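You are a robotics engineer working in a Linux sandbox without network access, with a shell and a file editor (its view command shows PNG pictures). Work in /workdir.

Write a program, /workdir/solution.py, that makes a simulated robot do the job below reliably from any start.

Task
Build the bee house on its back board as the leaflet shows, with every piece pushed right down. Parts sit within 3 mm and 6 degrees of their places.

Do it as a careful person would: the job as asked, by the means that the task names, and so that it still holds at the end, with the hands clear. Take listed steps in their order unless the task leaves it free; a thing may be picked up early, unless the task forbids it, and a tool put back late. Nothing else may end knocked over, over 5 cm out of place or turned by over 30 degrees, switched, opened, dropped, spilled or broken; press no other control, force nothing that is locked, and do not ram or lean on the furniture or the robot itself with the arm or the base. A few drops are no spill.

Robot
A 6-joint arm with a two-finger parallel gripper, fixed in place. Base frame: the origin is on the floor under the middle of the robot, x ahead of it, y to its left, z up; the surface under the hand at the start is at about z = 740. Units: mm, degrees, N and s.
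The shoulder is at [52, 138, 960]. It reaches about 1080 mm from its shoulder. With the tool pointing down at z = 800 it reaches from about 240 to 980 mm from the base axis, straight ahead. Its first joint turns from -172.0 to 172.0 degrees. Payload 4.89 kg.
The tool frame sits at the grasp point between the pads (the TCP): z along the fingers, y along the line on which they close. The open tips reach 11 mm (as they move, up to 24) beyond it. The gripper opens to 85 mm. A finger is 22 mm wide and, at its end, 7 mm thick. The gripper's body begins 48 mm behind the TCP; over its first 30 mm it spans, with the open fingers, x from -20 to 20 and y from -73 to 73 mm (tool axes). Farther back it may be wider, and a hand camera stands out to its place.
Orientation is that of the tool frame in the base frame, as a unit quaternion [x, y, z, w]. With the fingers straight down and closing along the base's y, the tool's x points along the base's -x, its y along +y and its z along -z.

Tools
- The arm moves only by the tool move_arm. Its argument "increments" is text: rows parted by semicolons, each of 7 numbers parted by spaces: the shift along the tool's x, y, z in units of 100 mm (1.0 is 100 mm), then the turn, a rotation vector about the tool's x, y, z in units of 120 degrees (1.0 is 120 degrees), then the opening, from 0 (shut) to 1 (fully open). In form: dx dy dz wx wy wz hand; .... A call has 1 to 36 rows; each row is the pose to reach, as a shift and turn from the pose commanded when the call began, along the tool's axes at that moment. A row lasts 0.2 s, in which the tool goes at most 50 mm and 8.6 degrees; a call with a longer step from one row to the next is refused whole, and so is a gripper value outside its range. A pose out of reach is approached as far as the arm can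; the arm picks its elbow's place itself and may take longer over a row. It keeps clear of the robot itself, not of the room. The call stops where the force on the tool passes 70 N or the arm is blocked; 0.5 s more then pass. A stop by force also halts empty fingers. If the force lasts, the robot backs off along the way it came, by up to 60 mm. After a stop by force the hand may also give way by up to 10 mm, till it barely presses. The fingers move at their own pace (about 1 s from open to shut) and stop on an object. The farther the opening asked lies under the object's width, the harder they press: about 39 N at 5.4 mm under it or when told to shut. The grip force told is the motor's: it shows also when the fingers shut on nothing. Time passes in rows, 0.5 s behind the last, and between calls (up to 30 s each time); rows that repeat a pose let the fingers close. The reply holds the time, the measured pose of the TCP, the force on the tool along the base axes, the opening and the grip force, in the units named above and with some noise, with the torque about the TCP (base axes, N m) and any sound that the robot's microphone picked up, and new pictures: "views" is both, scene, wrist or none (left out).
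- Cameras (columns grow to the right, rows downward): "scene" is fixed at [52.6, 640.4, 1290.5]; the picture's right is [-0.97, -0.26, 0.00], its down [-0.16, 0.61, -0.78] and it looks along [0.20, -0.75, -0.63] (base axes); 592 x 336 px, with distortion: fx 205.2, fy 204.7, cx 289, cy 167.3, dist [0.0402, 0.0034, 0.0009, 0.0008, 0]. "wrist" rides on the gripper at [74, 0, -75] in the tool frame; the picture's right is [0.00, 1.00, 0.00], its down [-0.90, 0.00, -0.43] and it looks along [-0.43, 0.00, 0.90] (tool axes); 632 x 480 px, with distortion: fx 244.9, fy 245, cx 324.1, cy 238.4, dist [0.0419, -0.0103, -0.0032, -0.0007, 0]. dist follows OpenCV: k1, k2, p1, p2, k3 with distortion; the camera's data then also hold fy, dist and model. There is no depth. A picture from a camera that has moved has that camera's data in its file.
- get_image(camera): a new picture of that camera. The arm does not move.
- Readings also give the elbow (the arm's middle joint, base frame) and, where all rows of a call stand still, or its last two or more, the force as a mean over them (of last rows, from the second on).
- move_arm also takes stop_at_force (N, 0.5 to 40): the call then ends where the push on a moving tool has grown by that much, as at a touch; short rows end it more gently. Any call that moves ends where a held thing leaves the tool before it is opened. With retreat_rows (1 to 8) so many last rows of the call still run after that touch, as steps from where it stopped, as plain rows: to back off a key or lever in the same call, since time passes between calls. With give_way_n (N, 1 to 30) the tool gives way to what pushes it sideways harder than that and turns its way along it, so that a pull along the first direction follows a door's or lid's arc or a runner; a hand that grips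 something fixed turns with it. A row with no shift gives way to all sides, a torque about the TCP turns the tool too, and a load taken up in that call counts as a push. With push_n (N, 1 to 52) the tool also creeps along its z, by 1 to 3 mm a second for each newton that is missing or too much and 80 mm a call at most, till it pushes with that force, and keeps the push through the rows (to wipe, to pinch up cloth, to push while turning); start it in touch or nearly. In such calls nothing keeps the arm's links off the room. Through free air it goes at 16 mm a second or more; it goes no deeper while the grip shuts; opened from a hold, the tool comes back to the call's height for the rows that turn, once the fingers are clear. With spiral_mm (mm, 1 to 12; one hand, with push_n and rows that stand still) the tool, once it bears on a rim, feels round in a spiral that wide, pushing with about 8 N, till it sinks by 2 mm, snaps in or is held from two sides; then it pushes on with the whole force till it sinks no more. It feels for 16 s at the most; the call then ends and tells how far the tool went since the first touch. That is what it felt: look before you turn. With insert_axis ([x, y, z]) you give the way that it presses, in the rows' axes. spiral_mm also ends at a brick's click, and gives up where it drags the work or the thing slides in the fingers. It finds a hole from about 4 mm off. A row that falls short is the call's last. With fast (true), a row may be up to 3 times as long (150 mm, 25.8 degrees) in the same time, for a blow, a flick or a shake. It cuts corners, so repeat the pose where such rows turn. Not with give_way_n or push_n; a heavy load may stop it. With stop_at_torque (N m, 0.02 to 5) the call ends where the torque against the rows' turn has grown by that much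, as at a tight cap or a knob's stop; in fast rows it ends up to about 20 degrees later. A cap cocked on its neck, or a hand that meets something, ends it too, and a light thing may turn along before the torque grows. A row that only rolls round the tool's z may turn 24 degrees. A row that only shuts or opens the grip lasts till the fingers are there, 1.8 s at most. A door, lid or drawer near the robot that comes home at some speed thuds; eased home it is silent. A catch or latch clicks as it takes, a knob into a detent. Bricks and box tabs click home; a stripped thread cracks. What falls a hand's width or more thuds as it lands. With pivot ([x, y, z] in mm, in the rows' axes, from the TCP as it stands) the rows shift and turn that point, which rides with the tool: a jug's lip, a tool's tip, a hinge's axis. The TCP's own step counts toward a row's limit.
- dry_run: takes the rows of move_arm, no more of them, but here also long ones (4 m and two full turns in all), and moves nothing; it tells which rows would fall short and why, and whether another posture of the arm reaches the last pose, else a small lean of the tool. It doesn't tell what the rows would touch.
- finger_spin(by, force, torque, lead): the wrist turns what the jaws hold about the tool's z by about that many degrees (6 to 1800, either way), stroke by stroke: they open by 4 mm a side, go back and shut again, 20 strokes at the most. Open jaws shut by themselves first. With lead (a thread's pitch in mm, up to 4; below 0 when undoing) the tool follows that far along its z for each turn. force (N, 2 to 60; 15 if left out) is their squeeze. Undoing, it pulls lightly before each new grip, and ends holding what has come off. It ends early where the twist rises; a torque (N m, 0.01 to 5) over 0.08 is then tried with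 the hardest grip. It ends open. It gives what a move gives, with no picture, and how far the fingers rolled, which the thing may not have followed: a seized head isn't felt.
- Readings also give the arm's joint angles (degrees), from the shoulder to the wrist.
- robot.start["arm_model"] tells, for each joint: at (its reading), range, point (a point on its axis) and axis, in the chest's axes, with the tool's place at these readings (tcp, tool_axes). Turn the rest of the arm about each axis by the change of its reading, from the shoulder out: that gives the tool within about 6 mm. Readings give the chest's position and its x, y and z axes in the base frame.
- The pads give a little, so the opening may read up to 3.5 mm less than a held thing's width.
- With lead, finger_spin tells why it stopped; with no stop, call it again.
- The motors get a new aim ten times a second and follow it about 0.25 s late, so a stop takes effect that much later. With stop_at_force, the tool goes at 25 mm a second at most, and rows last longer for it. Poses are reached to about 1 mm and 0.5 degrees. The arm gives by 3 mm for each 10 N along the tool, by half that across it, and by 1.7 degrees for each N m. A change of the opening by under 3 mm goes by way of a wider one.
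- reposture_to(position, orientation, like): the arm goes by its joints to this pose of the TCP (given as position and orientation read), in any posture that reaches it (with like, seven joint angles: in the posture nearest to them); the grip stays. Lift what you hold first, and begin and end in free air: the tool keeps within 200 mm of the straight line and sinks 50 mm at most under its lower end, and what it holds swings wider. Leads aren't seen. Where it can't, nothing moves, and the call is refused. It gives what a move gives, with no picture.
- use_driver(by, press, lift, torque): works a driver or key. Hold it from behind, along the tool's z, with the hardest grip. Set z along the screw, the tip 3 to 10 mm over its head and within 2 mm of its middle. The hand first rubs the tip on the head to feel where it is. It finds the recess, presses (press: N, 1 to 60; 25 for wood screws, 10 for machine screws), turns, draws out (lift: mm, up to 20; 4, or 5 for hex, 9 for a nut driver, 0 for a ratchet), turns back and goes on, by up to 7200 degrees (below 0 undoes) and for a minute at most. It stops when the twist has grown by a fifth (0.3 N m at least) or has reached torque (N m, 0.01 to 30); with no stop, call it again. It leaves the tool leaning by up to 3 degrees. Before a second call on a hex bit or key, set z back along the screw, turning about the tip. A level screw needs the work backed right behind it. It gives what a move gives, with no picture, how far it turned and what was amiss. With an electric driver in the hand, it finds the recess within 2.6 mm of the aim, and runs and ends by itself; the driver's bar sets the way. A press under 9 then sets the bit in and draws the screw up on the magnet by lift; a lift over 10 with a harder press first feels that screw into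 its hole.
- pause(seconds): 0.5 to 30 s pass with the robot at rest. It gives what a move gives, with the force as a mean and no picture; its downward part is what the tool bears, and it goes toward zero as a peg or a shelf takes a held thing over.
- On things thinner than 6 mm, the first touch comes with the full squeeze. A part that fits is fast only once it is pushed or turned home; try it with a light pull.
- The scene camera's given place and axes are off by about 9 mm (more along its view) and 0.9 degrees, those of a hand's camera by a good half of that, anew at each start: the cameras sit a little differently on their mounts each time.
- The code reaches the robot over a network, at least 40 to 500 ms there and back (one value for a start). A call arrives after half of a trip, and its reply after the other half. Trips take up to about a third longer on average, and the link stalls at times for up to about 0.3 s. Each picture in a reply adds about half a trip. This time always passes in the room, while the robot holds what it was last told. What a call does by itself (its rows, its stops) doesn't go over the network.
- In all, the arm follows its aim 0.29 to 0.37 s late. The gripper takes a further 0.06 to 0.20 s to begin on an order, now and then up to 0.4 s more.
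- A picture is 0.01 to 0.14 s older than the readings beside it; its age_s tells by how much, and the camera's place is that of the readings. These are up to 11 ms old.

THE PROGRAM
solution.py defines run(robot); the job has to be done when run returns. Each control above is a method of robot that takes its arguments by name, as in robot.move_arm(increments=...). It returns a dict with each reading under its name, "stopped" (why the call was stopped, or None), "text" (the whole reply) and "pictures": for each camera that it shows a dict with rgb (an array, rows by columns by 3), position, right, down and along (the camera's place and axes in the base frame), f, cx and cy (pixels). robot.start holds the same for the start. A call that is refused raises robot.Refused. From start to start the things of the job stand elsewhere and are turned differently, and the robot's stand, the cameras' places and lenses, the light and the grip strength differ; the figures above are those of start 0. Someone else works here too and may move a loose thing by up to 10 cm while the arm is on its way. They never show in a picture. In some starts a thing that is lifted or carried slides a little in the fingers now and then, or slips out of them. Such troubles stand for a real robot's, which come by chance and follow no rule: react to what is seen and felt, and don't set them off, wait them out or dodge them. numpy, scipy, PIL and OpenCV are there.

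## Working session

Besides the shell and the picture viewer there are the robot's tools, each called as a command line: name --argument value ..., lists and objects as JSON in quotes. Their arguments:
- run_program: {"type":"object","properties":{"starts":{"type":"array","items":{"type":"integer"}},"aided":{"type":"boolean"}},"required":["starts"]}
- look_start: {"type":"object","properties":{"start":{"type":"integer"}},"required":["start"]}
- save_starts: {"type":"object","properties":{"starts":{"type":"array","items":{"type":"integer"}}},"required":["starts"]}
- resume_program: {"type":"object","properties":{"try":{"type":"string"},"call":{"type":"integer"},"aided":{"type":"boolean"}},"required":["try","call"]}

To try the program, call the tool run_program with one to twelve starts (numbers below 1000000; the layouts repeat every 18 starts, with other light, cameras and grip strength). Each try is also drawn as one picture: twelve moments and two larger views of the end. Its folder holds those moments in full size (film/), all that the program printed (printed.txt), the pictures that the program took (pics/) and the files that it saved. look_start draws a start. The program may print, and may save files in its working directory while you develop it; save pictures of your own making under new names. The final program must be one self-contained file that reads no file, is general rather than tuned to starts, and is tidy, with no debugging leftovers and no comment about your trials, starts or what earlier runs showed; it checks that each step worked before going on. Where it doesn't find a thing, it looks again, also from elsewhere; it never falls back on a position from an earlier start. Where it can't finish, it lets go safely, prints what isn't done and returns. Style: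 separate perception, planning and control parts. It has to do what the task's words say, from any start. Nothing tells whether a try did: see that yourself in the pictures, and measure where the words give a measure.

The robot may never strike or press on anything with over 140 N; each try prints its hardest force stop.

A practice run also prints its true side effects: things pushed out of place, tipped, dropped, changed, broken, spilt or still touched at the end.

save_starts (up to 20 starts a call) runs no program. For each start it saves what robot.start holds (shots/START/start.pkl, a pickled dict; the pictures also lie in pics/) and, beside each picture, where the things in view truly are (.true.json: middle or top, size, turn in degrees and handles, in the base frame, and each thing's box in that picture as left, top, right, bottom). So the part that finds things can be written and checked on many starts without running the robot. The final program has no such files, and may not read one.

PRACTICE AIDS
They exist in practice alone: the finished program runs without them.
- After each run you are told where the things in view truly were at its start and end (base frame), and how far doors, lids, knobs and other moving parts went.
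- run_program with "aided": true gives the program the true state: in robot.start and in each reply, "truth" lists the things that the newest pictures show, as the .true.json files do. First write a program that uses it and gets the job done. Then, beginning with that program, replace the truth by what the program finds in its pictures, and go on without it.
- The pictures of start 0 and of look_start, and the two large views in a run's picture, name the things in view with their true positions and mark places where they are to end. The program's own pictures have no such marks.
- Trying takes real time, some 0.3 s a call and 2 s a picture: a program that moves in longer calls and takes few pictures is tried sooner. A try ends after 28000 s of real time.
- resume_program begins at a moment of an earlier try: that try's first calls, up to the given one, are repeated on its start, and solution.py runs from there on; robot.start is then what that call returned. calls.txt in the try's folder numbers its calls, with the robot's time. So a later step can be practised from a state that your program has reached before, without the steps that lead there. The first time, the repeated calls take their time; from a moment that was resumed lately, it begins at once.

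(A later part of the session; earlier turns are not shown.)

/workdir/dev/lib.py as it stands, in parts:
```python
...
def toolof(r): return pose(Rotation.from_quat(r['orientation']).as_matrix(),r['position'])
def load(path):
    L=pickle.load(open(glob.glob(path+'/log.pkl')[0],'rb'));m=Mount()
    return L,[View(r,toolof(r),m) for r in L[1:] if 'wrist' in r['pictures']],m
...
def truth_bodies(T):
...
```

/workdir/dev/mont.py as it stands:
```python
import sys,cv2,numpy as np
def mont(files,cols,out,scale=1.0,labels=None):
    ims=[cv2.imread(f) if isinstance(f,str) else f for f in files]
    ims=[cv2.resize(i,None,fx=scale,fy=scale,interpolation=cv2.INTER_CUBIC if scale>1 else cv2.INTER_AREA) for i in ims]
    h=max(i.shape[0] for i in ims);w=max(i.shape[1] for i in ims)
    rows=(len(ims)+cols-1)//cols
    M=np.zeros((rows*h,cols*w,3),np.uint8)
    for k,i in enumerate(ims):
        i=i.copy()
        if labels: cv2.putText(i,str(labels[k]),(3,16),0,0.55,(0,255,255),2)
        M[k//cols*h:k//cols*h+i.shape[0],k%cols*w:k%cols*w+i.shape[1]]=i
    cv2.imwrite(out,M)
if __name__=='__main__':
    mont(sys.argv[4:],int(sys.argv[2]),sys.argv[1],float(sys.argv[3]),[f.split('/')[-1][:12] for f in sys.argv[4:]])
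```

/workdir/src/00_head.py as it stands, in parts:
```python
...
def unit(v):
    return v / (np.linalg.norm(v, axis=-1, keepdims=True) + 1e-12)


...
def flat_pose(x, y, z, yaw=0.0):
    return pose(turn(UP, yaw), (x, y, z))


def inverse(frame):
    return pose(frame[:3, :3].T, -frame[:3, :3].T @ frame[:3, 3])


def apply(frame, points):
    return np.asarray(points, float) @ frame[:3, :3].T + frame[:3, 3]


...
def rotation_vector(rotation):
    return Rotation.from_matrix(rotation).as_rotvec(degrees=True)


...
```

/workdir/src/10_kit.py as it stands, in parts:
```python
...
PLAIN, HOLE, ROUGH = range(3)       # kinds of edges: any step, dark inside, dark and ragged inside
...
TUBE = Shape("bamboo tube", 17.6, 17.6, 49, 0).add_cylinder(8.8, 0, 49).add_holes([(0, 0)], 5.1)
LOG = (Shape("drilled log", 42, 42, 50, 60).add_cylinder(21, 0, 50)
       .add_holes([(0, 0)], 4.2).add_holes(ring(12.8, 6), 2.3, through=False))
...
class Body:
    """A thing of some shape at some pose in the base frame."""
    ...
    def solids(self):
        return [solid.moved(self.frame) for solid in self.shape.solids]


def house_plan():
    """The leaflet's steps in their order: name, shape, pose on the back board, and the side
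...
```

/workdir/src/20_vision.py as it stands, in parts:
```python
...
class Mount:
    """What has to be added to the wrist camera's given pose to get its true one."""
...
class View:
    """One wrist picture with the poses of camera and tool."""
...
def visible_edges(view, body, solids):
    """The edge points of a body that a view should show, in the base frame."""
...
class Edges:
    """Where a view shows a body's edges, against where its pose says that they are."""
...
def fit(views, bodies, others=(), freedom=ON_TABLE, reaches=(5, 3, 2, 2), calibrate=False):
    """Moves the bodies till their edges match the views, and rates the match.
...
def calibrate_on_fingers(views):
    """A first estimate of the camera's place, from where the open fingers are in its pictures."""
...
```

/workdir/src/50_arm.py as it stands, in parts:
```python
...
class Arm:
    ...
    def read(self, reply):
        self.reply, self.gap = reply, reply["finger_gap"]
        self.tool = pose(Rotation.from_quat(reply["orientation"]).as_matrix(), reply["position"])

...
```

run_program --starts '[21,23]' --aided true

```text
start 21: the program ran to its end; ended at 921 s after 539 calls; force stops 0; side effects: none; picture: runs/008_start21/film.png
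truly, at the start (base frame, mm): bee house back board middle [600.0, 285.0, 760.0], turned -90.0 degrees; floor board middle [652.0, 434.0, 767.0], turned -4.0 degrees; side board middle [577.0, 512.0, 767.0], turned -165.0 degrees; roof board middle [478.0, 430.0, 767.0], turned 21.0 degrees; shelf board middle [709.0, 524.0, 767.0], turned -3.0 degrees; side board middle [671.0, 607.0, 767.0], turned 27.0 degrees; roof board middle [696.0, 703.0, 767.0], turned 38.0 degrees; ridge post middle [798.0, 415.0, 767.0], turned -28.0 degrees; nesting block middle [534.0, 112.0, 754.0], turned -85.0 degrees; bamboo tube middle [777.0, -72.0, 764.0], turned 32.0 degrees; bamboo tube middle [393.0, 296.0, 764.0], turned -173.0 degrees; bamboo tube middle [435.0, 343.0, 764.0], turned 49.0 degrees; bamboo tube middle [421.0, -145.0, 764.0], turned 90.0 degrees; bamboo tube middle [779.0, 344.0, 764.0], turned -81.0 degrees; bamboo tube middle [744.0, 39.0, 764.0], turned -83.0 degrees; bamboo tube middle [564.0, 15.0, 764.0], turned -115.0 degrees
truly, at the end (base frame, mm): bee house back board middle [606.0, 285.0, 760.0], turned -90.0 degrees; floor board middle [499.0, 285.0, 785.0], turned 90.0 degrees; side board middle [563.0, 355.0, 785.0], turned 180.0 degrees; roof board middle [658.0, 337.0, 785.0], turned -45.0 degrees; shelf board middle [578.0, 285.0, 785.0], turned -90.0 degrees; side board middle [562.0, 215.0, 786.0], turned 0.0 degrees; roof board middle [657.0, 232.0, 786.0], turned -135.0 degrees; ridge post middle [710.0, 285.0, 785.0], turned -45.0 degrees; nesting block middle [539.0, 285.0, 772.0], turned -90.0 degrees; bamboo tube middle [552.0, 257.0, 789.0], turned -19.0 degrees; bamboo tube middle [527.0, 243.0, 789.0], turned -120.0 degrees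; bamboo tube middle [552.0, 314.0, 788.0], turned 36.0 degrees; bamboo tube middle [552.0, 285.0, 788.0], turned 24.0 degrees; bamboo tube middle [527.0, 299.0, 788.0], turned -7.0 degrees; bamboo tube middle [527.0, 271.0, 788.0], turned -12.0 degrees; bamboo tube middle [527.0, 328.0, 788.0], turned -108.0 degrees

start 23: the program ran to its end; ended at 929 s after 536 calls; force stops 0; side effects: none; picture: runs/008_start23/film.png
truly, at the start (base frame, mm): bee house back board middle [620.0, 317.0, 760.0], turned -86.0 degrees; floor board middle [621.0, 435.0, 767.0], turned -6.0 degrees; side board middle [682.0, 483.0, 767.0], turned 3.0 degrees; roof board middle [529.0, 546.0, 767.0], turned -1.0 degrees; shelf board middle [609.0, 583.0, 767.0], turned 3.0 degrees; side board middle [675.0, 629.0, 767.0], turned -13.0 degrees; roof board middle [608.0, 687.0, 767.0], turned -3.0 degrees; ridge post middle [452.0, 449.0, 767.0], turned 45.0 degrees; nesting block middle [451.0, 132.0, 754.0], turned 155.0 degrees; bamboo tube middle [456.0, 263.0, 764.0], turned -81.0 degrees; bamboo tube middle [483.0, -42.0, 764.0], turned 172.0 degrees; bamboo tube middle [744.0, 143.0, 764.0], turned -155.0 degrees; bamboo tube middle [336.0, 6.0, 764.0], turned -37.0 degrees; bamboo tube middle [633.0, -73.0, 764.0], turned 106.0 degrees; bamboo tube middle [431.0, -149.0, 764.0], turned 120.0 degrees; bamboo tube middle [595.0, -39.0, 764.0], turned -10.0 degrees
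truly, at the end (base frame, mm): bee house back board middle [571.0, 206.0, 760.0], turned -97.0 degrees; floor board middle [621.0, 436.0, 767.0], turned -5.0 degrees; side board middle [577.0, 384.0, 767.0], turned 2.0 degrees; roof board middle [530.0, 549.0, 767.0], turned -2.0 degrees; shelf board middle [593.0, 316.0, 771.0], turned -41.0 degrees; side board middle [551.0, 332.0, 771.0], turned 1.0 degrees; roof board middle [673.0, 250.0, 795.0], turned 43.0 degrees; ridge post middle [730.0, 310.0, 767.0], turned -44.0 degrees; nesting block middle [504.0, 214.0, 772.0], turned -96.0 degrees; bamboo tube middle [491.0, 201.0, 789.0], turned -26.0 degrees; bamboo tube middle [497.0, 258.0, 789.0], turned 174.0 degrees; bamboo tube middle [494.0, 229.0, 789.0], turned -98.0 degrees; bamboo tube middle [336.0, 6.0, 764.0], turned -37.0 degrees; bamboo tube middle [520.0, 240.0, 789.0], turned 102.0 degrees; bamboo tube middle [517.0, 212.0, 789.0], turned 54.0 degrees; bamboo tube middle [513.0, 185.0, 789.0], turned -66.0 degrees
```

```bash
cd /workdir; grep '#' runs/008_start21/trace.txt | cut -c1-150 | awk 'NR<=34 || NR>=104' | head -170
```

```text
   # found 19 740.4388032963535 [2.97 1.22 3.18] [485.03 284.66 740.44] -89.57956357042774
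   # ===== nesting block
   # plan [534.53 112.46 740.44] [ 0.    0.   25.99] 82 68 1.146844940108984
   # look1 [534.54 112.31 740.44] -85.41056062253543 0.9275814275814277
   # look2 [534.6  112.17 740.44] -85.408334843676 0.9142411642411642
   # take [534.6  112.17 766.42] tool [534.7 112.4 765.9]
   # in hand [-0.    0.   25.46] [-0.72  0.4  25.46] [ 0.48 -0.6  -0.22] 0.6902173913043479
   # back [-0.07 -0.35  0.  ] -0.04848197763432438 0.903236142262095
   # in hand [ 0.    0.   25.99] [-1.05  0.2  25.43] [ 0.15 -0.19  0.23] 0.7414500683994529
   # over [ 0.25 -0.12 25.48]
   # down1 [ 0.35  0.48 -0.52]
   # push 10 [ 0.35  0.48 -0.52]
   # push 20 [ 0.35  0.48 -2.82]
   # push 35 [ 0.25  0.78 -7.32]
   # placed [-0.41  0.52  0.15] [0.07 0.28 0.11] 0.8548163548163548
   # ===== bamboo tube 1
   # plan [564.39  15.65 740.44] [ 0.  0. 55.] 41.6 27.6 0.000282775471615504
   # look1 [564.3   15.53 740.44] -1.623452559488891 0.8243243243243242
   # look2 [564.3   15.53 740.44] -1.5197597757073993 0.8063063063063062
   # take [564.3   15.53 795.44] tool [564.2  15.6 794.8]
   # in hand [-0.32  0.   54.36] [-2.29  0.23 55.88] [ 0.   -0.73 -0.01] 0.9246861924686192
   # back [0.68 0.62 0.  ] 0.0014273820283108307 0.8526428190069402
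   # in hand [ 0.  0. 55.] [-1.59 -0.06 54.43] [ 0.7  -0.98 -0.06] 0.900990099009901
   # over [-0.06 -0.76 31.56]
   # down1 [-0.16 -0.46 25.26]
   # spiral [0.04 0.34 4.06]
   # push 10 [0.24 0.34 4.06]
   # push 20 [0.94 0.54 0.46]
   # push 35 [ 1.34  0.24 -3.44]
   # placed [-0.6   0.84  1.86] [ 0.96 -0.88 -0.05] 0.367403314917127
   # ===== bamboo tube 2
   # plan [435.35 342.9  740.44] [ 0.  0. 55.] 41.6 27.6 0.0005667918620559709
   # look1 [435.03 343.08 740.44] 2.555804097195986 0.8941441441441441
   # look2 [434.98 343.05 740.44] 2.770451456824487 0.8231981981981982
   # look1 [393.28 296.29 740.44] 3.4325557752386544 0.9363636363636364
   # look2 [392.8  296.39 740.44] 3.723422547431019 0.7727272727272727
   # take [392.8  296.39 795.44] tool [392.9 296.4 795.1]
   # in hand [ 0.39  0.   54.66] [-0.23  0.07 54.09] [ 1.08 -0.74 -0.03] 0.7302904564315352
   # back [-0.07  0.38  0.  ] 0.11623950172867126 0.8561788274989455
   # in hand [ 0.  0. 55.] [-0.14  0.54 54.83] [-0.29 -0.6   0.01] 0.8345070422535211
   # over [-0.02  0.1  30.36]
   # down1 [-0.12  0.1   5.76]
   # push 10 [0.08 0.2  5.26]
   # push 20 [ 0.68  0.3  -2.34]
   # push 35 [ 0.58  0.2  -3.34]
   # placed [ 0.75 -0.18  4.12] [ 0.46  0.86 -0.1 ] 0.46132596685082866
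   # ===== left log
   # plan [369.93 244.76 740.44] [ 0.    0.   47.85] 66 52 0.022010024027938547
   # look1 [370.01 244.92 740.44] 49.741446339549825 0.9711221122112212
   # look2 [370.04 244.97 740.44] 49.76322859780028 0.9430693069306932
   # take [370.04 244.97 788.29] tool [370.5 245.  787.9]
   # in hand [ 0.44  0.   47.46] [ 1.18  0.24 46.05] [ 0.26 -0.14  0.04] 0.9804964539007092
   # back [ 0.47 -0.05  0.  ] -0.06500353459676944 0.7963709677419354
   # in hand [ 0.    0.   47.85] [ 1.03 -0.   45.73] [ 0.05 -0.28  0.07] 0.9539007092198581
   # over [-0.71  0.01 24.91]
   # down1 [ 0.09 -0.09 -0.39]
   # push 10 [ 0.09  0.11 -0.59]
   # push 20 [ 0.89  0.01 -5.39]
   # push 35 [  0.59   0.11 -24.19]
   # placed [-0.84  1.08  1.  ] [0.32 0.61 0.15] 0.9768976897689771
   # ===== right log
   # plan [371.36 136.13 740.44] [ 0.    0.   47.85] 66 52 0.084875167727964
   # look1 [371.72 136.37 740.44] 7.665158436408613 0.9587458745874589
   # look2 [371.75 136.34 740.44] 7.6816635334328165 0.9410066006600661
   # take [371.75 136.34 788.29] tool [371.2 136.4 787.9]
   # in hand [-0.62  0.   47.46] [ 0.74  0.11 45.85] [ 0.13 -0.25  0.02] 0.9667250437828372
   # back [0.15 0.09 0.  ] 0.06407335546749948 0.8811973807296535
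   # in hand [ 0.    0.   47.85] [ 0.79  0.23 45.67] [ 0.01 -0.3   0.11] 0.9404553415061296
   # over [ 0.12  0.39 24.31]
   # down1 [ 0.12 -0.51 -0.19]
   # push 10 [ 0.12 -0.41 -0.29]
   # push 20 [ 0.92 -0.71 -5.89]
   # push 35 [  1.02  -1.01 -24.29]
   # placed [-0.59 -1.95  1.26] [-0.14  0.68 -1.21] 0.9851485148514852
   # ===== pine cone
   # no plan
   # ===== shelf
   # plan [709.89 524.49 740.44] [ 0.    0.   64.06] 40 22 2.262211096104805
   # look1 [709.94 524.51 740.44] 177.17353949489382 0.978386167146974
   # look2 [709.73 524.55 740.44] 177.17753984626984 0.9234923492349235
   # take [709.73 524.55 804.5 ] tool [709.8 523.9 804.5]
   # in hand [ 0.35  0.   64.06] [ 0.2  -0.67 66.56] [ 0.63  0.33 -0.13] 0.9999999999999999
   # back [-0.73 -0.29  0.  ] -0.5932842871241348 0.9142578759337441
   # in hand [ 0.    0.   64.06] [-0.18 -0.59 65.98] [1.11 0.17 0.12] 0.9211356466876971
   # over [-0.62  0.43 25.6 ]
   # down1 [-0.22 -0.27  8.6 ]
   # push 10 [ 0.08 -0.17  8.4 ]
   # push 20 [ 0.68 -0.07  8.2 ]
   # push 35 [ 0.98 -0.07  8.  ]
   # placed [ 0.41 -0.87 -0.38] [-0.63  0.07 -0.22] 0.9334319526627219
   # ===== floor
   # plan [652.53 434.65 740.44] [-64.     0.    55.06] 40 26 2.518131409305862
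   # look1 [652.75 434.58 740.44] 175.60502792187188 0.9621785173978821
   # look2 [652.42 434.49 740.44] 175.56677214682523 0.890625
   # take [716.23 429.54 795.5 ] tool [717.  429.  795.2]
   # in hand [64.61  0.   54.99] [65.21 -1.54 55.48] [1.58 0.94 0.13] 0.9620253164556962
   # back [ 0.13 -0.03  0.  ] 0.06889379813993912 0.7953947368421058
   # in hand [64.   -0.   55.06] [63.93  1.47 56.53] [-1.55 -0.89 -0.22] 0.8481012658227848
   # over [-0.06 -0.03 24.8 ]
   # down1 [ 0.14 -0.33 -0.3 ]
   # push 10 [ 0.14 -0.23 -0.4 ]
   # push 20 [ 0.24 -0.03 -1.8 ]
   # push 35 [ 0.24  0.07 -3.8 ]
   # placed [ 0.25  0.02 -1.14] [-0.36  0.29 -0.24] 0.9181669394435352
   # ===== left side
   # plan [577.13 512.08 740.44] [-6.67  0.   55.06] 40 26 0.21939728891410282
   # look1 [577.14 512.28 740.44] 14.695060816593214 0.9845679012345677
   # look2 [577.09 512.35 740.44] 14.726087594846629 0.9180487804878047
   # take [570.64 510.65 795.5 ] tool [570.7 511.2 795.8]
   # in hand [-6.26  0.   55.39] [-6.48 -1.57 58.17] [1.42 0.41 0.44] 0.9307958477508651
   # back [0.42 0.54 0.  ] 0.4854903344928232 0.8143939393939394
   # in hand [-6.67 -0.   55.06] [-6.99 -1.28 56.76] [ 1.49 -0.11  0.25] 0.8442906574394463
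   # over [ 0.85  0.56 25.3 ]
   # down1 [ 0.75  0.46 22.2 ]
   # spiral [ 1.75 -1.04 -3.  ]
   # push 10 [ 1.85 -1.04 -3.  ]
   # push 20 [ 2.05 -0.84 -3.5 ]
   # push 35 [ 2.25 -0.74 -3.5 ]
   # placed [ 2.59  0.   -1.13] [ 0.81 -0.71 -0.3 ] 0.9299065420560748
   # ===== right side
   # plan [671.21 607.72 740.44] [-6.67  0.   55.06] 40 26 0.2657526907949759
   # look1 [671.2  607.93 740.44] 27.1518534736031 0.9999999999999998
   # look2 [671.17 607.97 740.44] 27.294659864203226 0.8712195121951218
   # take [665.25 604.91 795.5 ] tool [665.4 604.8 795.5]
   # in hand [-6.19  0.   55.11] [-6.72 -0.19 57.22] [0.17 0.34 0.52] 0.9322033898305084
   # back [ 0.45 -2.83  0.  ] 0.3086946996497204 0.855072463768116
   # in hand [-6.67  0.   55.06] [-6.68 -0.02 55.95] [0.39 0.08 0.44] 0.8269896193771626
   # over [ 0.72 -0.16 25.2 ]
   # down1 [ 0.22  0.44 20.1 ]
   # spiral [ 0.12  0.94 -2.1 ]
   # push 10 [ 0.12  0.54 -2.1 ]
   # push 20 [ 0.32  0.54 -2.8 ]
   # push 35 [ 0.52  0.64 -3.5 ]
   # placed [ 1.2   2.23 -1.27] [ 1.11 -1.03 -0.78] 0.8663522012578616
   # ===== ridge post
   # plan [798.38 415.39 740.44] [ 0.    0.   55.06] 40 26 0.23985387338778233
   # look1 [798.31 415.18 740.44] 64.78640130879232 0.9999999999999998
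   # look2 [798.21 415.1  740.44] 64.8190667246873 0.9338235294117647
   # take [798.21 415.1  795.5 ] tool [798.4 415.5 795.4]
   # in hand [-0.16  0.   54.96] [-1.61  0.53 56.34] [-0.26 -0.54 -2.7 ] 0.9206349206349206
   # back [0.55 2.26 0.  ] -0.959677264655312 0.8757170172084129
   # in hand [ 0.    0.   55.06] [-1.94  0.3  56.53] [-0.23 -0.7  -1.43] 0.9180327868852459
   # over [-0.56 -0.45 24.6 ]
   # down1 [ 0.34 -0.45 -0.3 ]
   # push 10 [ 0.54 -0.25 -0.4 ]
   # push 20 [ 0.84 -0.35 -5.5 ]
   # push 35 [  1.04  -0.15 -26.5 ]
   # placed [ 0.31 -1.73 -3.08] [-0.25  0.35  1.16] 0.904153354632588
   # ===== left roof
   # plan [478.48 429.92 740.44] [ 0.    0.   55.06] 40 26 0.2201858758654906
   # look1 [478.64 430.14 740.44] 21.147851809899045 0.9435028248587569
   # look2 [478.49 430.11 740.44] 21.1085006484329 0.8429149797570848
   # take [478.49 430.11 795.5 ] tool [478.6 430.2 795.6]
   # in hand [ 0.05  0.   55.16] [ 0.2  -0.13 57.2 ] [0.13 0.71 0.04] 0.9999999999999999
   # back [0.14 0.02 0.  ] 0.158458747493043 0.8366863905325442
   # in hand [ 0.    0.   55.06] [ 0.13 -1.68 56.85] [1.81 0.24 0.11] 0.9211356466876971
   # over [ 0.54 -0.4  25.  ]
   # down1 [0.04 0.   0.2 ]
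   # push 10 [0.04 0.   0.2 ]
   # push 20 [ 0.24  0.4  -0.8 ]
   # push 35 [  1.14   0.   -16.9 ]
   # placed [-0.22  2.99 -0.81] [1.81 0.01 0.07] 0.9299719887955182
   # ===== right roof
   # plan [696.68 703.49 740.44] [-42.5    0.    55.06] 40 26 2.429312753996903
   # look1 [696.72 703.61 740.44] 38.30819267602639 0.9696969696969698
   # look2 [696.77 703.61 740.44] 38.114363317880404 0.9404216315307058
   # take [663.33 677.37 795.5 ] tool [663.1 676.7 795.1]
   # in hand [-42.82   0.    54.88] [-44.19  -0.15  57.26] [-0.07  0.67 -0.07] 0.9166666666666666
   # back [0.41 0.12 0.  ] 0.048212997926114554 0.8879492600422833
   # in hand [-42.5   -0.    55.06] [-43.15  -0.31  55.69] [-0.03  0.78  0.51] 0.8333333333333334
```

View /workdir/runs/008_start21/film.png

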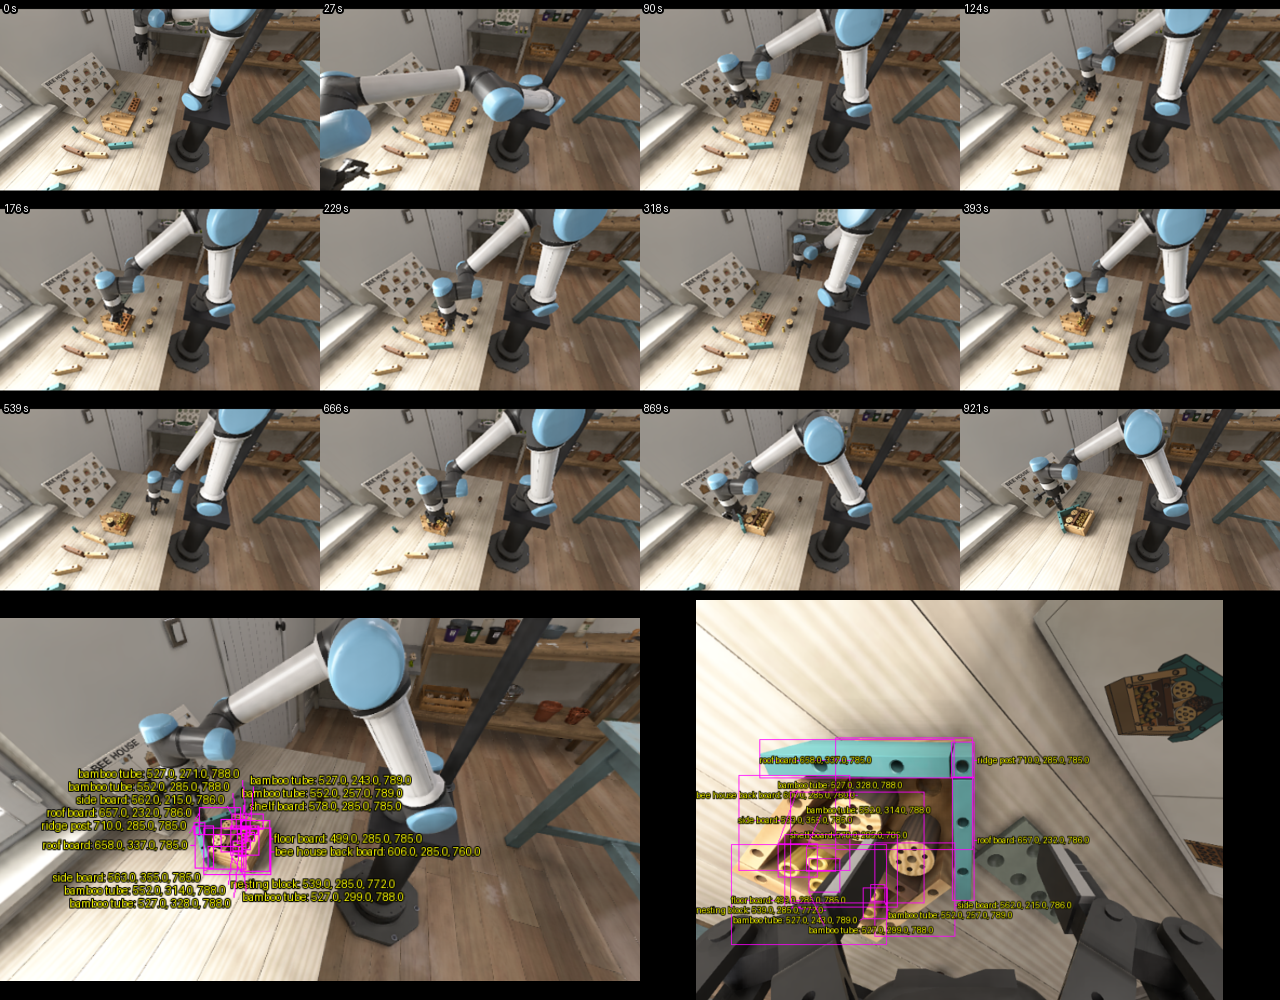

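```bash
cd /workdir && grep -E '=====|back|down1|spiral|placed|look1' runs/008_start23/trace.txt | cut -c1-110 | sed 's/   # //' | paste -sd' ' | sed 's/===== /\n/g' | sed -E 's/([0-9]\.[0-9]{2})[0-9]+/\1/g' | cut -c1-330; echo; sed -n '/===== bamboo tube 1/,/===== bamboo tube 2/p' runs/008_start21/trace.txt | grep -v '#' | cut -c1-330
```

```text
nesting block look1 [450.83 131.98 739.97] 154.62 0.99 back [0.06 0.48 0.  ] -0.09 0.86 down1 [ 0.8  -0.22  0.74] placed [0.78 1.37 0.58] [-0.12 -0.63 -0.17] 0.96 
bamboo tube 1 look1 [481.98 -42.67 739.97] -0.13 0.93 back [ 1.31 -0.76  0.  ] 0.03 0.80 down1 [0.7  1.12 5.63] placed [ 0.3   0.75 -4.53] [-0.86  5.64 -0.3 ] 0.44 
bamboo tube 2 look1 [632.15 -73.33 739.97] -0.29 0.87 back [-0.05  0.77  0.  ] -0.08 0.81 down1 [-0.06 -0.22  6.53] placed [-2.89 -2.61 -2.2 ] [-3.12  7.94 -0.28] 0.72 
bamboo tube 3 look1 [742.95 142.59 739.97] -0.43 1.0 back [0.21 0.12 0.  ] -0.07 0.91 down1 [ 0.37 -0.84  5.73] placed [ 0.55 -1.04  4.34] [ 0.06  0.05 -0.01] 0.59 
bamboo tube 4 look1 [ 429.85 -149.16  739.97] -1.37 1.0 back [ 0.07 -0.31  0.  ] 0.03 0.89 down1 [0.68 0.25 5.53] placed [-2.79  0.97  2.26] [-0.51  4.93  0.09] 0.52 
bamboo tube 5 look1 [454.96 262.61 739.97] -13.29 0.80 back [0.32 0.92 0.  ] -0.13 0.94 down1 [-0.14 -0.54  5.83] placed [-0.55 -0.9   6.31] [0.25 0.42 0.16] 0.90 
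bamboo tube 6 look1 [594.51 -39.42 739.97] -3.83 0.93 back [ 0.03 -0.53  0.  ] 0.07 0.88 down1 [0.   0.07 6.23] placed [-5.24  0.27 -4.16] [-0.21 10.36  0.08] 0.62 
bamboo tube 7 
left log look1 [569.11  21.8  739.97] 30.39 0.94 back [ 0.51 -0.03  0.  ] -0.02 0.90 down1 [-0.31  0.37 -0.22] placed [-0.48  0.65  1.17] [  0.22   0.75 -13.31] 0.99 
right log look1 [ 676.89 -197.66  739.97] 34.89 0.94 back [0.03 0.1  0.  ] -0.00 0.85 down1 [0.87 0.16 1.28] placed [0.05 0.85 1.02] [ 0.54  0.59 -0.48] 0.97 
pine cone look1 [ 698.07 -104.33  739.97] -1.40 0.95 back [-0.1  0.1  0. ] 0.06 0.90 down1 [-0.38 -0.56  5.81] placed [0.35 1.32 2.34] [0.02 1.43 0.03] 1.0 
shelf look1 [608.48 582.48 739.97] 2.24 0.78 back [-0.41 -3.65  0.  ] 1.15 0.07 down1 [ 1.2   0.31 45.57] 356 t=627.8 move n=3 {'push_n': 20, 'spiral_mm': 4} p=[597.5, 320.2, 831.3] F=[-0.4, 0.8, 0.4] gap=16.1 g=38.7 spiral [3.3  6.61 9.27] placed [ 1.02 -0.25 -1.44] [-0.11 -1.34  0.64] 0.25 
floor look1 [620.87 434.93 739.97] 173.63 0.96 back [ 1.6  -1.59  0.  ] 0.77 0.05 down1 [ 0.06  0.28 -2.93] placed [ 0.66  0.32 -1.12] [ 1.45 -2.8  -0.74] 0.19 
left side look1 [681.35 483.22 739.97] 3.28 0.88 back [0.8  0.39 0.  ] -1.13 0.26 down1 [-0.2   0.6  -3.53] placed [10.73  3.59 -9.02] [ 4.23 -9.88 -0.65] 0.57 
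right side look1 [675.28 629.22 739.97] 166.81 0.93 back [ 0.83 -0.26  0.  ] -2.55 0.66 down1 [ 1.4  -1.9  52.87] 444 t=780.9 move n=3 {'push_n': 20, 'spiral_mm': 4} p=[570.4, 236.1, 864.7] F=[-3.0, -2.5, 9.5] gap=16.1 g=39. spiral [-0.2  -0.7  51.67] placed [2.8  3.63 4.65] [ 2.27 -0.32 -0.02] 0.35 
ridge post look1 [452.17 448.63 739.97] 43.80 0.86 back [-0.85  2.16  0.  ] -1.13 0.04 down1 [-0.17 -0.22 -2.43] placed [ 2.14  0.66 -0.82] [ 1.88 -0.22 -6.41] 0.23 
left roof look1 [528.63 546.03 739.97] 178.68 0.73 back [-0.2  -0.54  0.  ] -0.39 0.19 down1 [-0.8  -0.18 -2.53] placed [-5.17 -1.88 -2.75] [ 0.57 -3.   -0.58] 0.14 
right roof look1 [608.06 687.16 739.97] 176.85 0.84 back [-1.28  3.78  0.  ] -2.91 0.16 down1 [0.65 0.2  8.97] placed [10.66  1.14 12.38] [ 0.14 -3.87  0.94] 0.37

72 t=157.7 move n=13 {} p=[563.9, 15.8, 872.9] F=[0.4, 0.3, -0.1] gap=85.3 g=0.1  
73 t=158.7 move n=1 {} p=[564.0, 16.0, 872.9] F=[-0.1, 0.1, -0.4] gap=85.3 g=0.0  
74 t=160.4 move n=4 {} p=[564.0, 16.1, 818.8] F=[0.3, 0.0, -0.4] gap=42.3 g=0.0  
75 t=161.4 move n=1 {} p=[564.1, 16.0, 818.9] F=[-0.7, -0.4, 0.1] gap=42.3 g=0.0  
76 t=163.3 move n=3 {'stop_at_force': 8} p=[564.5, 15.1, 795.1] F=[-0.9, -0.5, 0.5] gap=42.3 g=0.1  
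77 t=164.3 move n=1 {} p=[564.5, 15.1, 795.1] F=[0.5, -0.4, 0.0] gap=42.3 g=0.0  
78 t=165.3 move n=1 {} p=[564.4, 15.1, 795.1] F=[0.8, -0.6, 0.2] gap=42.3 g=0.1  
79 t=166.3 move n=1 {} p=[564.1, 15.9, 796.0] F=[-0.6, 0.1, -0.4] gap=42.3 g=0.0  
80 t=167.3 move n=1 {} p=[564.3, 15.5, 794.9] F=[0.2, 0.2, 0.7] gap=42.3 g=0.0  
81 t=168.9 move n=1 {} p=[564.2, 15.6, 794.8] F=[0.1, -0.7, 0.4] gap=17.1 g=23.9  
82 t=170.7 move n=5 {} p=[564.0, 15.6, 873.4] F=[0.3, -0.4, -0.5] gap=17.1 g=24.0  
83 t=171.7 move n=1 {} p=[564.1, 15.6, 873.5] F=[-0.2, 0.2, -0.6] gap=17.1 g=24.2  
84 t=175.0 move n=12 {} p=[519.2, 326.8, 872.9] F=[0.7, 0.3, -0.2] gap=17.1 g=23.6  
85 t=176.0 move n=1 {} p=[519.3, 326.7, 873.1] F=[-0.9, 0.6, -1.0] gap=17.1 g=23.4  
86 t=177.2 move n=1 {} p=[520.4, 327.2, 875.4] F=[-0.2, -0.6, -0.4] gap=17.1 g=24.0  
87 t=179.2 move n=4 {'stop_at_force': 6} p=[519.9, 326.3, 845.3] F=[-0.1, 0.5, 0.2] gap=17.1 g=23.9  
88 t=180.2 move n=1 {'stop_at_force': 6} p=[520.9, 326.5, 844.2] F=[0.9, -0.2, -0.1] gap=17.1 g=23.4  
89 t=181.2 move n=1 {'stop_at_force': 6} p=[520.8, 327.8, 844.3] F=[0.6, -0.1, 0.2] gap=17.1 g=23.8  
90 t=182.2 move n=1 {'stop_at_force': 6} p=[520.0, 327.8, 844.9] F=[0.3, -0.3, -0.4] gap=17.1 g=24.0  
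91 t=183.2 move n=1 {'stop_at_force': 6} p=[520.3, 326.4, 845.0] F=[-0.4, -0.4, -0.3] gap=17.1 g=23.6  
92 t=184.2 move n=1 {} p=[520.5, 326.5, 845.2] F=[-0.1, 0.6, -0.4] gap=17.1 g=24.3  
93 t=185.8 move n=12 {'stop_at_force': 6} p=[520.2, 326.7, 838.7] F=[-0.3, -0.1, 0.1] gap=17.1 g=23.8 stopped in row 5: the force on the tool changed by as much as was asked; the commanded pose now lies on the row's line, as far along as the tool got stopped in row 5: the force on the tool changed by as much as was asked; the co
94 t=204.6 move n=3 {'push_n': 20, 'spiral_mm': 4} p=[520.4, 327.5, 817.5] F=[-2.6, -0.7, 9.7] gap=17.1 g=23.8  the tool went since the first touch: [0.0, 0.5, -1.4]
95 t=206.4 move n=5 {'push_n': 10} p=[520.6, 327.5, 817.5] F=[-1.9, -1.2, 8.5] gap=17.1 g=23.7  
96 t=208.2 move n=5 {'push_n': 20} p=[521.3, 327.7, 813.9] F=[-2.7, -1.9, 17.6] gap=17.1 g=23.4  
97 t=210.0 move n=5 {'push_n': 35} p=[521.7, 327.4, 810.0] F=[-6.5, -2.3, 33.3] gap=17.1 g=23.3  
98 t=211.0 move n=1 {} p=[521.7, 327.5, 810.0] F=[-4.7, -1.7, 33.7] gap=17.1 g=23.5  
99 t=213.6 move n=1 {} p=[522.6, 327.6, 809.8] F=[-0.3, -0.3, 1.0] gap=27.6 g=0.6  
100 t=215.6 move n=6 {} p=[520.4, 327.8, 836.0] F=[0.2, -0.1, 0.8] gap=27.6 g=0.0  
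101 t=216.9 move n=3 {} p=[521.0, 327.0, 870.7] F=[0.3, 0.5, -0.2] gap=85.2 g=0.1  
102 t=217.9 move n=1 {} p=[521.0, 327.1, 870.8] F=[-0.5, 0.1, -0.5] gap=85.2 g=0.1  
```

```bash
cd /workdir && cat >> dev/lib.py <<'E'
def loadp(path):
    f=open(glob.glob(path+'/log.pks')[0],'rb');L=[]
    while True:
        try: L.append(pickle.load(f))
        except Exception: break
    return L
def getview(L,n,m): return View(L[n],toolof(L[n]),m)
def pics(L): return [i for i,r in enumerate(L) if i and 'wrist' in r.get('pictures',{})]
def calib(L,n=20,ns=14):
    m=Mount();V=[getview(L,i,m) for i in pics(L)[:n]]
    calibrate_on_fingers(V[:ns])
    B=[b for b in truth_bodies(L[0]['truth'])]
    fit(V,B,reaches=(6,4,3,2,2),calibrate=True)
    return m,V,B
E
grep -nE '=====|in hand' -B1 runs/008_start23/trace.txt | grep -E '=====| t=' | cut -c1-40 | paste -sd' ' | sed 's/=====/\n/g' | sed -E 's/t=[^ ]+ move[^-]*//g' | cut -c1-120
```

```text
42-41 
 nesting block 59-53 
 bamboo tube 1 103-83 -43 131:   # 
 bamboo tube 2 147-113 -7 175:   # 
 bamboo tube 3 191-143 
 bamboo tube 4 235-173 -1 263:   # 
 bamboo tube 5 279-203 
 bamboo tube 6 320-230 -3 348:   # 
 bamboo tube 7 350:   # 
 left log 366-260 
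 right log 410-290 -1 436:   # 
 pine cone 452-318 -1 480:   # 
 shelf 496-348 
 floor 539-376 
 left side 583-406 
 right side 627-436 
 ridge post 666-460 
 left roof 710-490 
 right roof 754-520 
```

```bash
cd /workdir && cat > dev/t4.py <<'E'
exec(open('dev/lib.py').read())
L=loadp('runs/008_start23')
m,V,B=calib(L);print(m.correction[:3,3],rotation_vector(m.correction[:3,:3]),B[0].frame[2,3])
ims=[getview(L,i,m).rgb[:,:,::-1] for i in (53,56,86,260,318,320,406,460,492)if 'wrist' in L[i]['pictures']]
print([i for i in pics(L)])
P=pics(L)
ims=[getview(L,min(P,key=lambda j:abs(j-i)),m).rgb[:,:,::-1] for i in (55,85,262,320,408,462)]
mont(ims,3,'dev/a.png',1.0)
E
python3 dev/t4.py
```

```text
[-4.28  3.77 10.91] [-0.32 -0.49  0.08] 739.8798315029803
[2, 4, 6, 8, 10, 12, 14, 16, 18, 20, 22, 24, 26, 28, 30, 32, 34, 36, 38, 40, 43, 45, 53, 55, 62, 67, 71, 73, 75, 83, 85, 92, 97, 101, 103, 105, 113, 115, 122, 127, 131, 133, 135, 143, 145, 152, 157, 161, 163, 165, 173, 175, 182, 187, 191, 193, 195, 203, 205, 209, 214, 218, 220, 222, 230, 232, 239, 244, 248, 250, 252, 260, 262, 269, 274, 278, 280, 282, 290, 292, 297, 302, 306, 308, 310, 318, 320, 327, 332, 336, 338, 340, 348, 350, 354, 360, 364, 366, 368, 376, 378, 385, 390, 394, 396, 398, 406, 408, 415, 420, 424, 426, 428, 436, 438, 442, 448, 452, 454, 456, 460, 462, 469, 474, 478, 480, 482, 490, 492, 499, 504, 508, 510, 512, 520, 522, 527, 532, 536]
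```

View /workdir/dev/a.png

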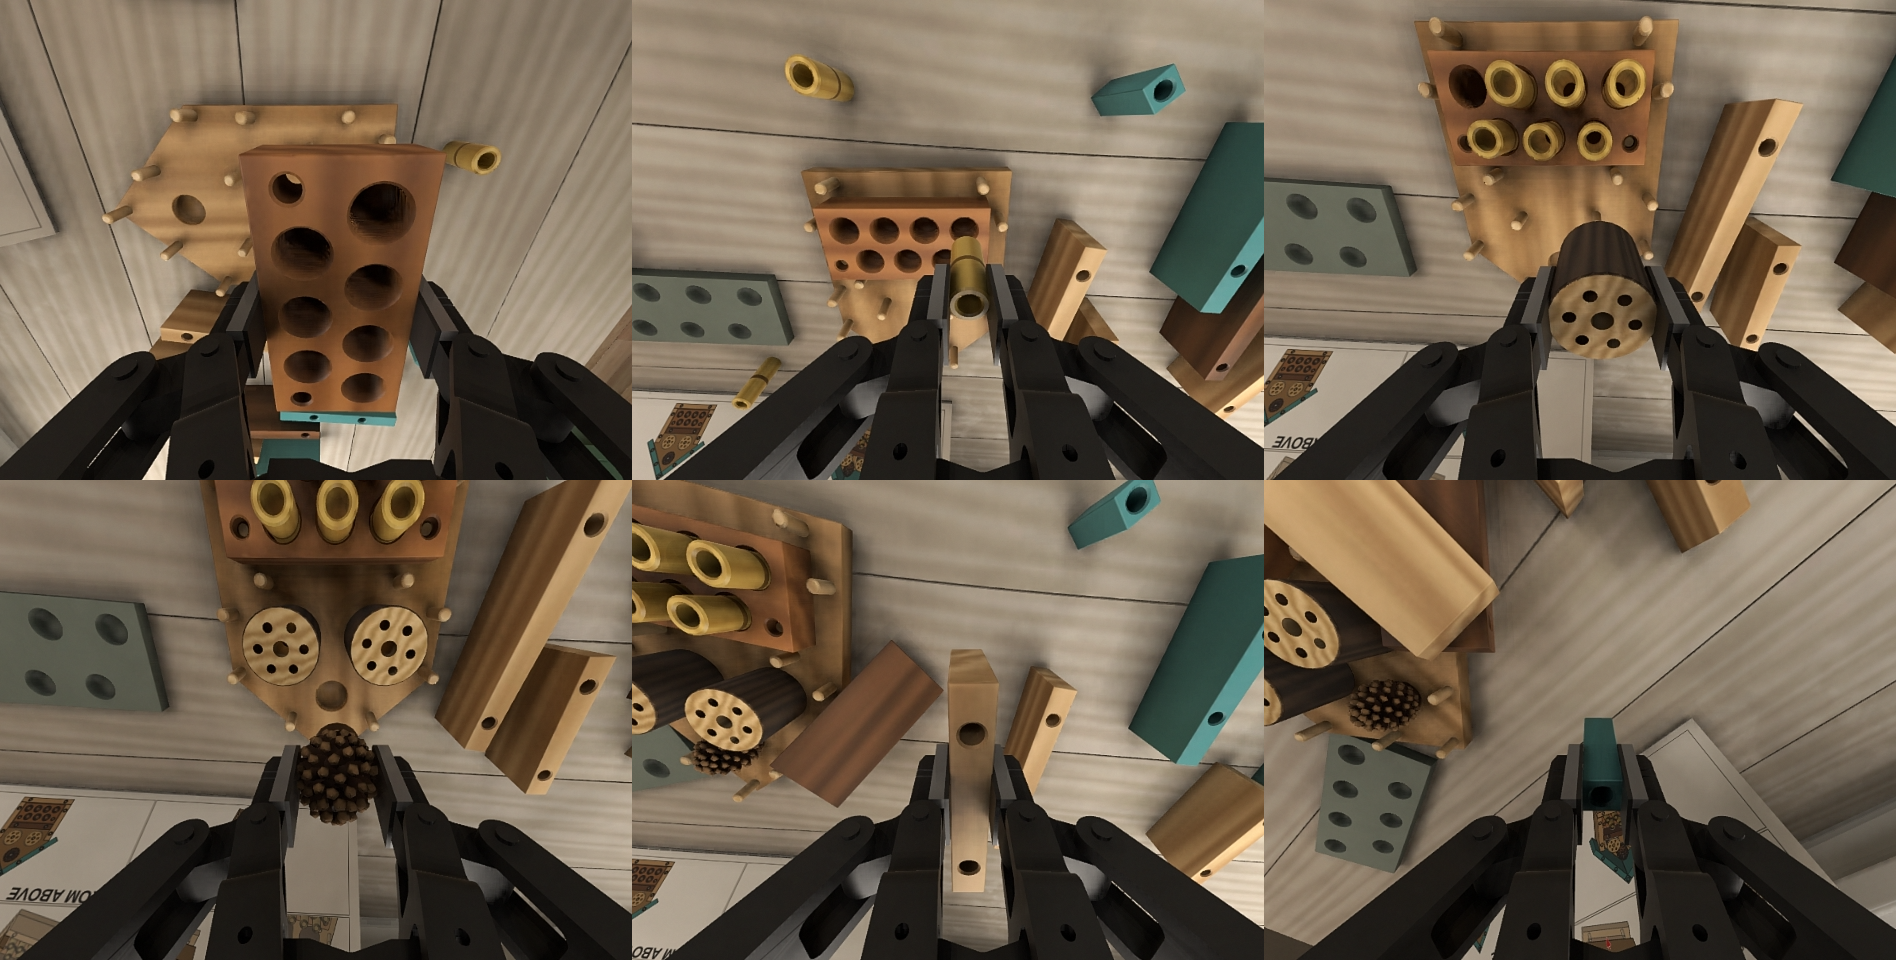

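```bash
cd /workdir && cat > dev/t5.py <<'E'
exec(open('dev/lib.py').read())
import re
from scipy.optimize import minimize
data=collections.defaultdict(list)
for run in ('runs/008_start21','runs/008_start23'):
    L=loadp(run);m,V,B=calib(L);tz=B[0].frame[2,3]
    shapes={s.name:s.shape for s in house_plan()}
    n=0;cur=None
    for line in open(run+'/trace.txt'):
        if not line.startswith('   #'): n=int(line.split()[0]);continue
        w=line[5:].strip()
        nums=[float(x) for x in re.findall(r'(?<![a-z])-?\d+\.\d*(?:e-?\d+)?',w)]
        if w.startswith('====='): cur=dict(shape=shapes[w[6:]],v=[],h=[])
        elif w.startswith('look'): cur['v'].append(getview(L,n,m));cur['f']=flat_pose(nums[0],nums[1],tz,nums[3])
        elif w.startswith('take'): cur['tool']=toolof(L[n])
        elif w.startswith('in hand'):
            cur['h'].append(getview(L,n,m))
            if len(cur['h'])==2: data[cur['shape'].name].append(cur)
def groups(name,split):
    acc=collections.defaultdict(list)
    for c in data[name]:
        b=Body(c['shape'],c['f']);fit(c['v'],[b])
        hold=inverse(c['tool'])@b.frame
        for kind,vs in (('T',c['v'][1:]),('H',c['h'])):
            for v in vs:
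                bb=Body(c['shape'],b.frame if kind=='T' else v.tool@hold)
                if kind=='H': fit([v],[bb],freedom=np.diag([1.,1,0,0,0,1]))
                P,T,W,K=visible_edges(v,bb,bb.solids());e=Edges(v,bb,bb.solids(),2)
                loc=apply(inverse(bb.frame),P)
                for p,k,o,t,J in zip(loc,K,e.offsets,e.trust,e.by_body):
                    g,d=split(p,k,c['shape'])
                    s=J[:3]@(bb.frame[:3,:3]@d)
                    if t>0.2*1 and abs(s)>0.6: acc[g,kind].append(o/s)
    for k in sorted(acc): print('  ',name,k,len(acc[k]),np.round(np.percentile(acc[k],[25,50,75]),2))
def sb(p,k,S):
    top='top' if p[2]>S.height-.1 else 'bot' if p[2]<.1 else 'vert'
    if k==HOLE:
        h=min(S.holes,key=lambda h:np.hypot(h[0]-p[0],h[1]-p[1]));d=unit(np.r_[p[0]-h[0],p[1]-h[1],0])
        return f'hole{h[2]}'+('x' if abs(d[0])>.7 else 'y'),d
    if S in(TUBE,LOG): 
        d=unit(np.r_[p[:2],0]);return top,d
    if abs(abs(p[1])-S.width/2)<.01: return top+'side',np.array([0,np.sign(p[1]),0.])
    return top+'end',np.array([np.sign(p[0]),0,0.])
for name in data:
    if name!='pine cone': groups(name,sb)
E
python3 dev/t5.py | grep -E "'H'|tube|log" | paste - - | column -t -s$'\t' | cut -c1-170
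```

```text
bash: column: command not found
```

```bash
cd /workdir && python3 dev/t5.py > /tmp/o.txt; grep -E "'H'|tube|log" /tmp/o.txt | sed "s/[(',)]//g" | paste - - -
```

```text
   nesting block botend H 16 [-0.19  0.2   0.34]	   nesting block hole10.05x H 141 [-0.15 -0.02  0.16]	   nesting block hole10.05y H 145 [-0.17  0.12  0.37]
   nesting block hole4.5x H 18 [-0.45 -0.27 -0.04]	   nesting block hole4.5y H 16 [-0.36 -0.03  0.05]	   nesting block topend H 27 [-0.01  0.08  0.18]
   nesting block topside H 54 [-0.18  0.02  0.09]	   nesting block vertside H 22 [-0.89 -0.22  0.92]	   bamboo tube bot H 255 [-0.8  -0.57 -0.11]
   bamboo tube bot T 116 [-0.66 -0.42 -0.12]	   bamboo tube hole5.1x H 144 [-0.1  -0.04  0.03]	   bamboo tube hole5.1x T 78 [-0.05  0.04  0.12]
   bamboo tube hole5.1y H 104 [-0.17 -0.06 -0.01]	   bamboo tube hole5.1y T 52 [-0.05  0.03  0.26]	   bamboo tube top H 146 [0.01 0.1  0.2 ]
   bamboo tube top T 215 [-0.12  0.07  0.21]	   bamboo tube vert H 77 [-0.22  0.09  0.23]	   bamboo tube vert T 156 [-0.19  0.04  0.21]
   drilled log bot H 95 [0.26 0.38 0.55]	   drilled log bot T 47 [0.42 0.53 0.64]	   drilled log hole2.3x H 137 [0.06 0.27 0.48]
   drilled log hole2.3x T 144 [0.09 0.2  0.34]	   drilled log hole2.3y H 47 [0.12 0.21 0.41]	   drilled log hole2.3y T 48 [0.12 0.2  0.3 ]
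   drilled log hole4.2x H 26 [-0.12 -0.04  0.03]	   drilled log hole4.2x T 24 [-0.02  0.11  0.23]	   drilled log hole4.2y H 8 [-0.1  -0.07  0.08]
   drilled log hole4.2y T 8 [0.06 0.11 0.24]	   drilled log top H 72 [-0.03  0.04  0.13]	   drilled log top T 96 [-0.09  0.03  0.21]
   drilled log vert H 42 [0.53 0.7  0.76]	   drilled log vert T 48 [0.35 0.72 0.81]	   shelf board botend H 12 [-0.46 -0.37 -0.25]
   shelf board hole4.5x H 20 [-0.11 -0.07 -0.03]	   shelf board hole4.5y H 16 [-0.16 -0.11 -0.09]	   shelf board topend H 11 [-0.54  0.03  0.28]
   shelf board topside H 56 [-0.14 -0.07 -0.01]	   floor board hole4.5x H 10 [-0.14 -0.08 -0.  ]	   floor board hole4.5y H 8 [-0.12 -0.03  0.57]
   floor board topside H 74 [-0.19 -0.06  0.02]	   side board botend H 21 [-0.42 -0.3  -0.08]	   side board hole4.5x H 40 [-0.11 -0.05 -0.  ]
   side board hole4.5y H 32 [-0.13 -0.1  -0.02]	   side board topend H 21 [-0.81 -0.2  -0.08]	   side board topside H 76 [-0.15 -0.05 -0.  ]
   side board vertside H 20 [-0.52 -0.31 -0.06]	   ridge post botend H 10 [-0.5  -0.36 -0.13]	   ridge post botside H 10 [-0.9  -0.4   0.26]
   ridge post hole4.5x H 8 [0.05 0.1  0.17]	   ridge post hole4.5y H 8 [-0.02  0.02  0.28]	   ridge post topend H 6 [-0.24 -0.18 -0.1 ]
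   ridge post topside H 6 [-0.36 -0.07  0.  ]	   ridge post vertside H 4 [-0.12 -0.05 -0.03]	   roof board botend H 21 [-0.44 -0.23  0.35]
   roof board hole4.5x H 21 [-0.18 -0.05  0.01]	   roof board hole4.5y H 17 [-0.13 -0.1  -0.06]	   roof board topend H 18 [-0.21 -0.06  0.03]
   roof board topside H 64 [-0.14 -0.04  0.03]	   roof board vertside H 16 [-0.18 -0.14 -0.08]	
```

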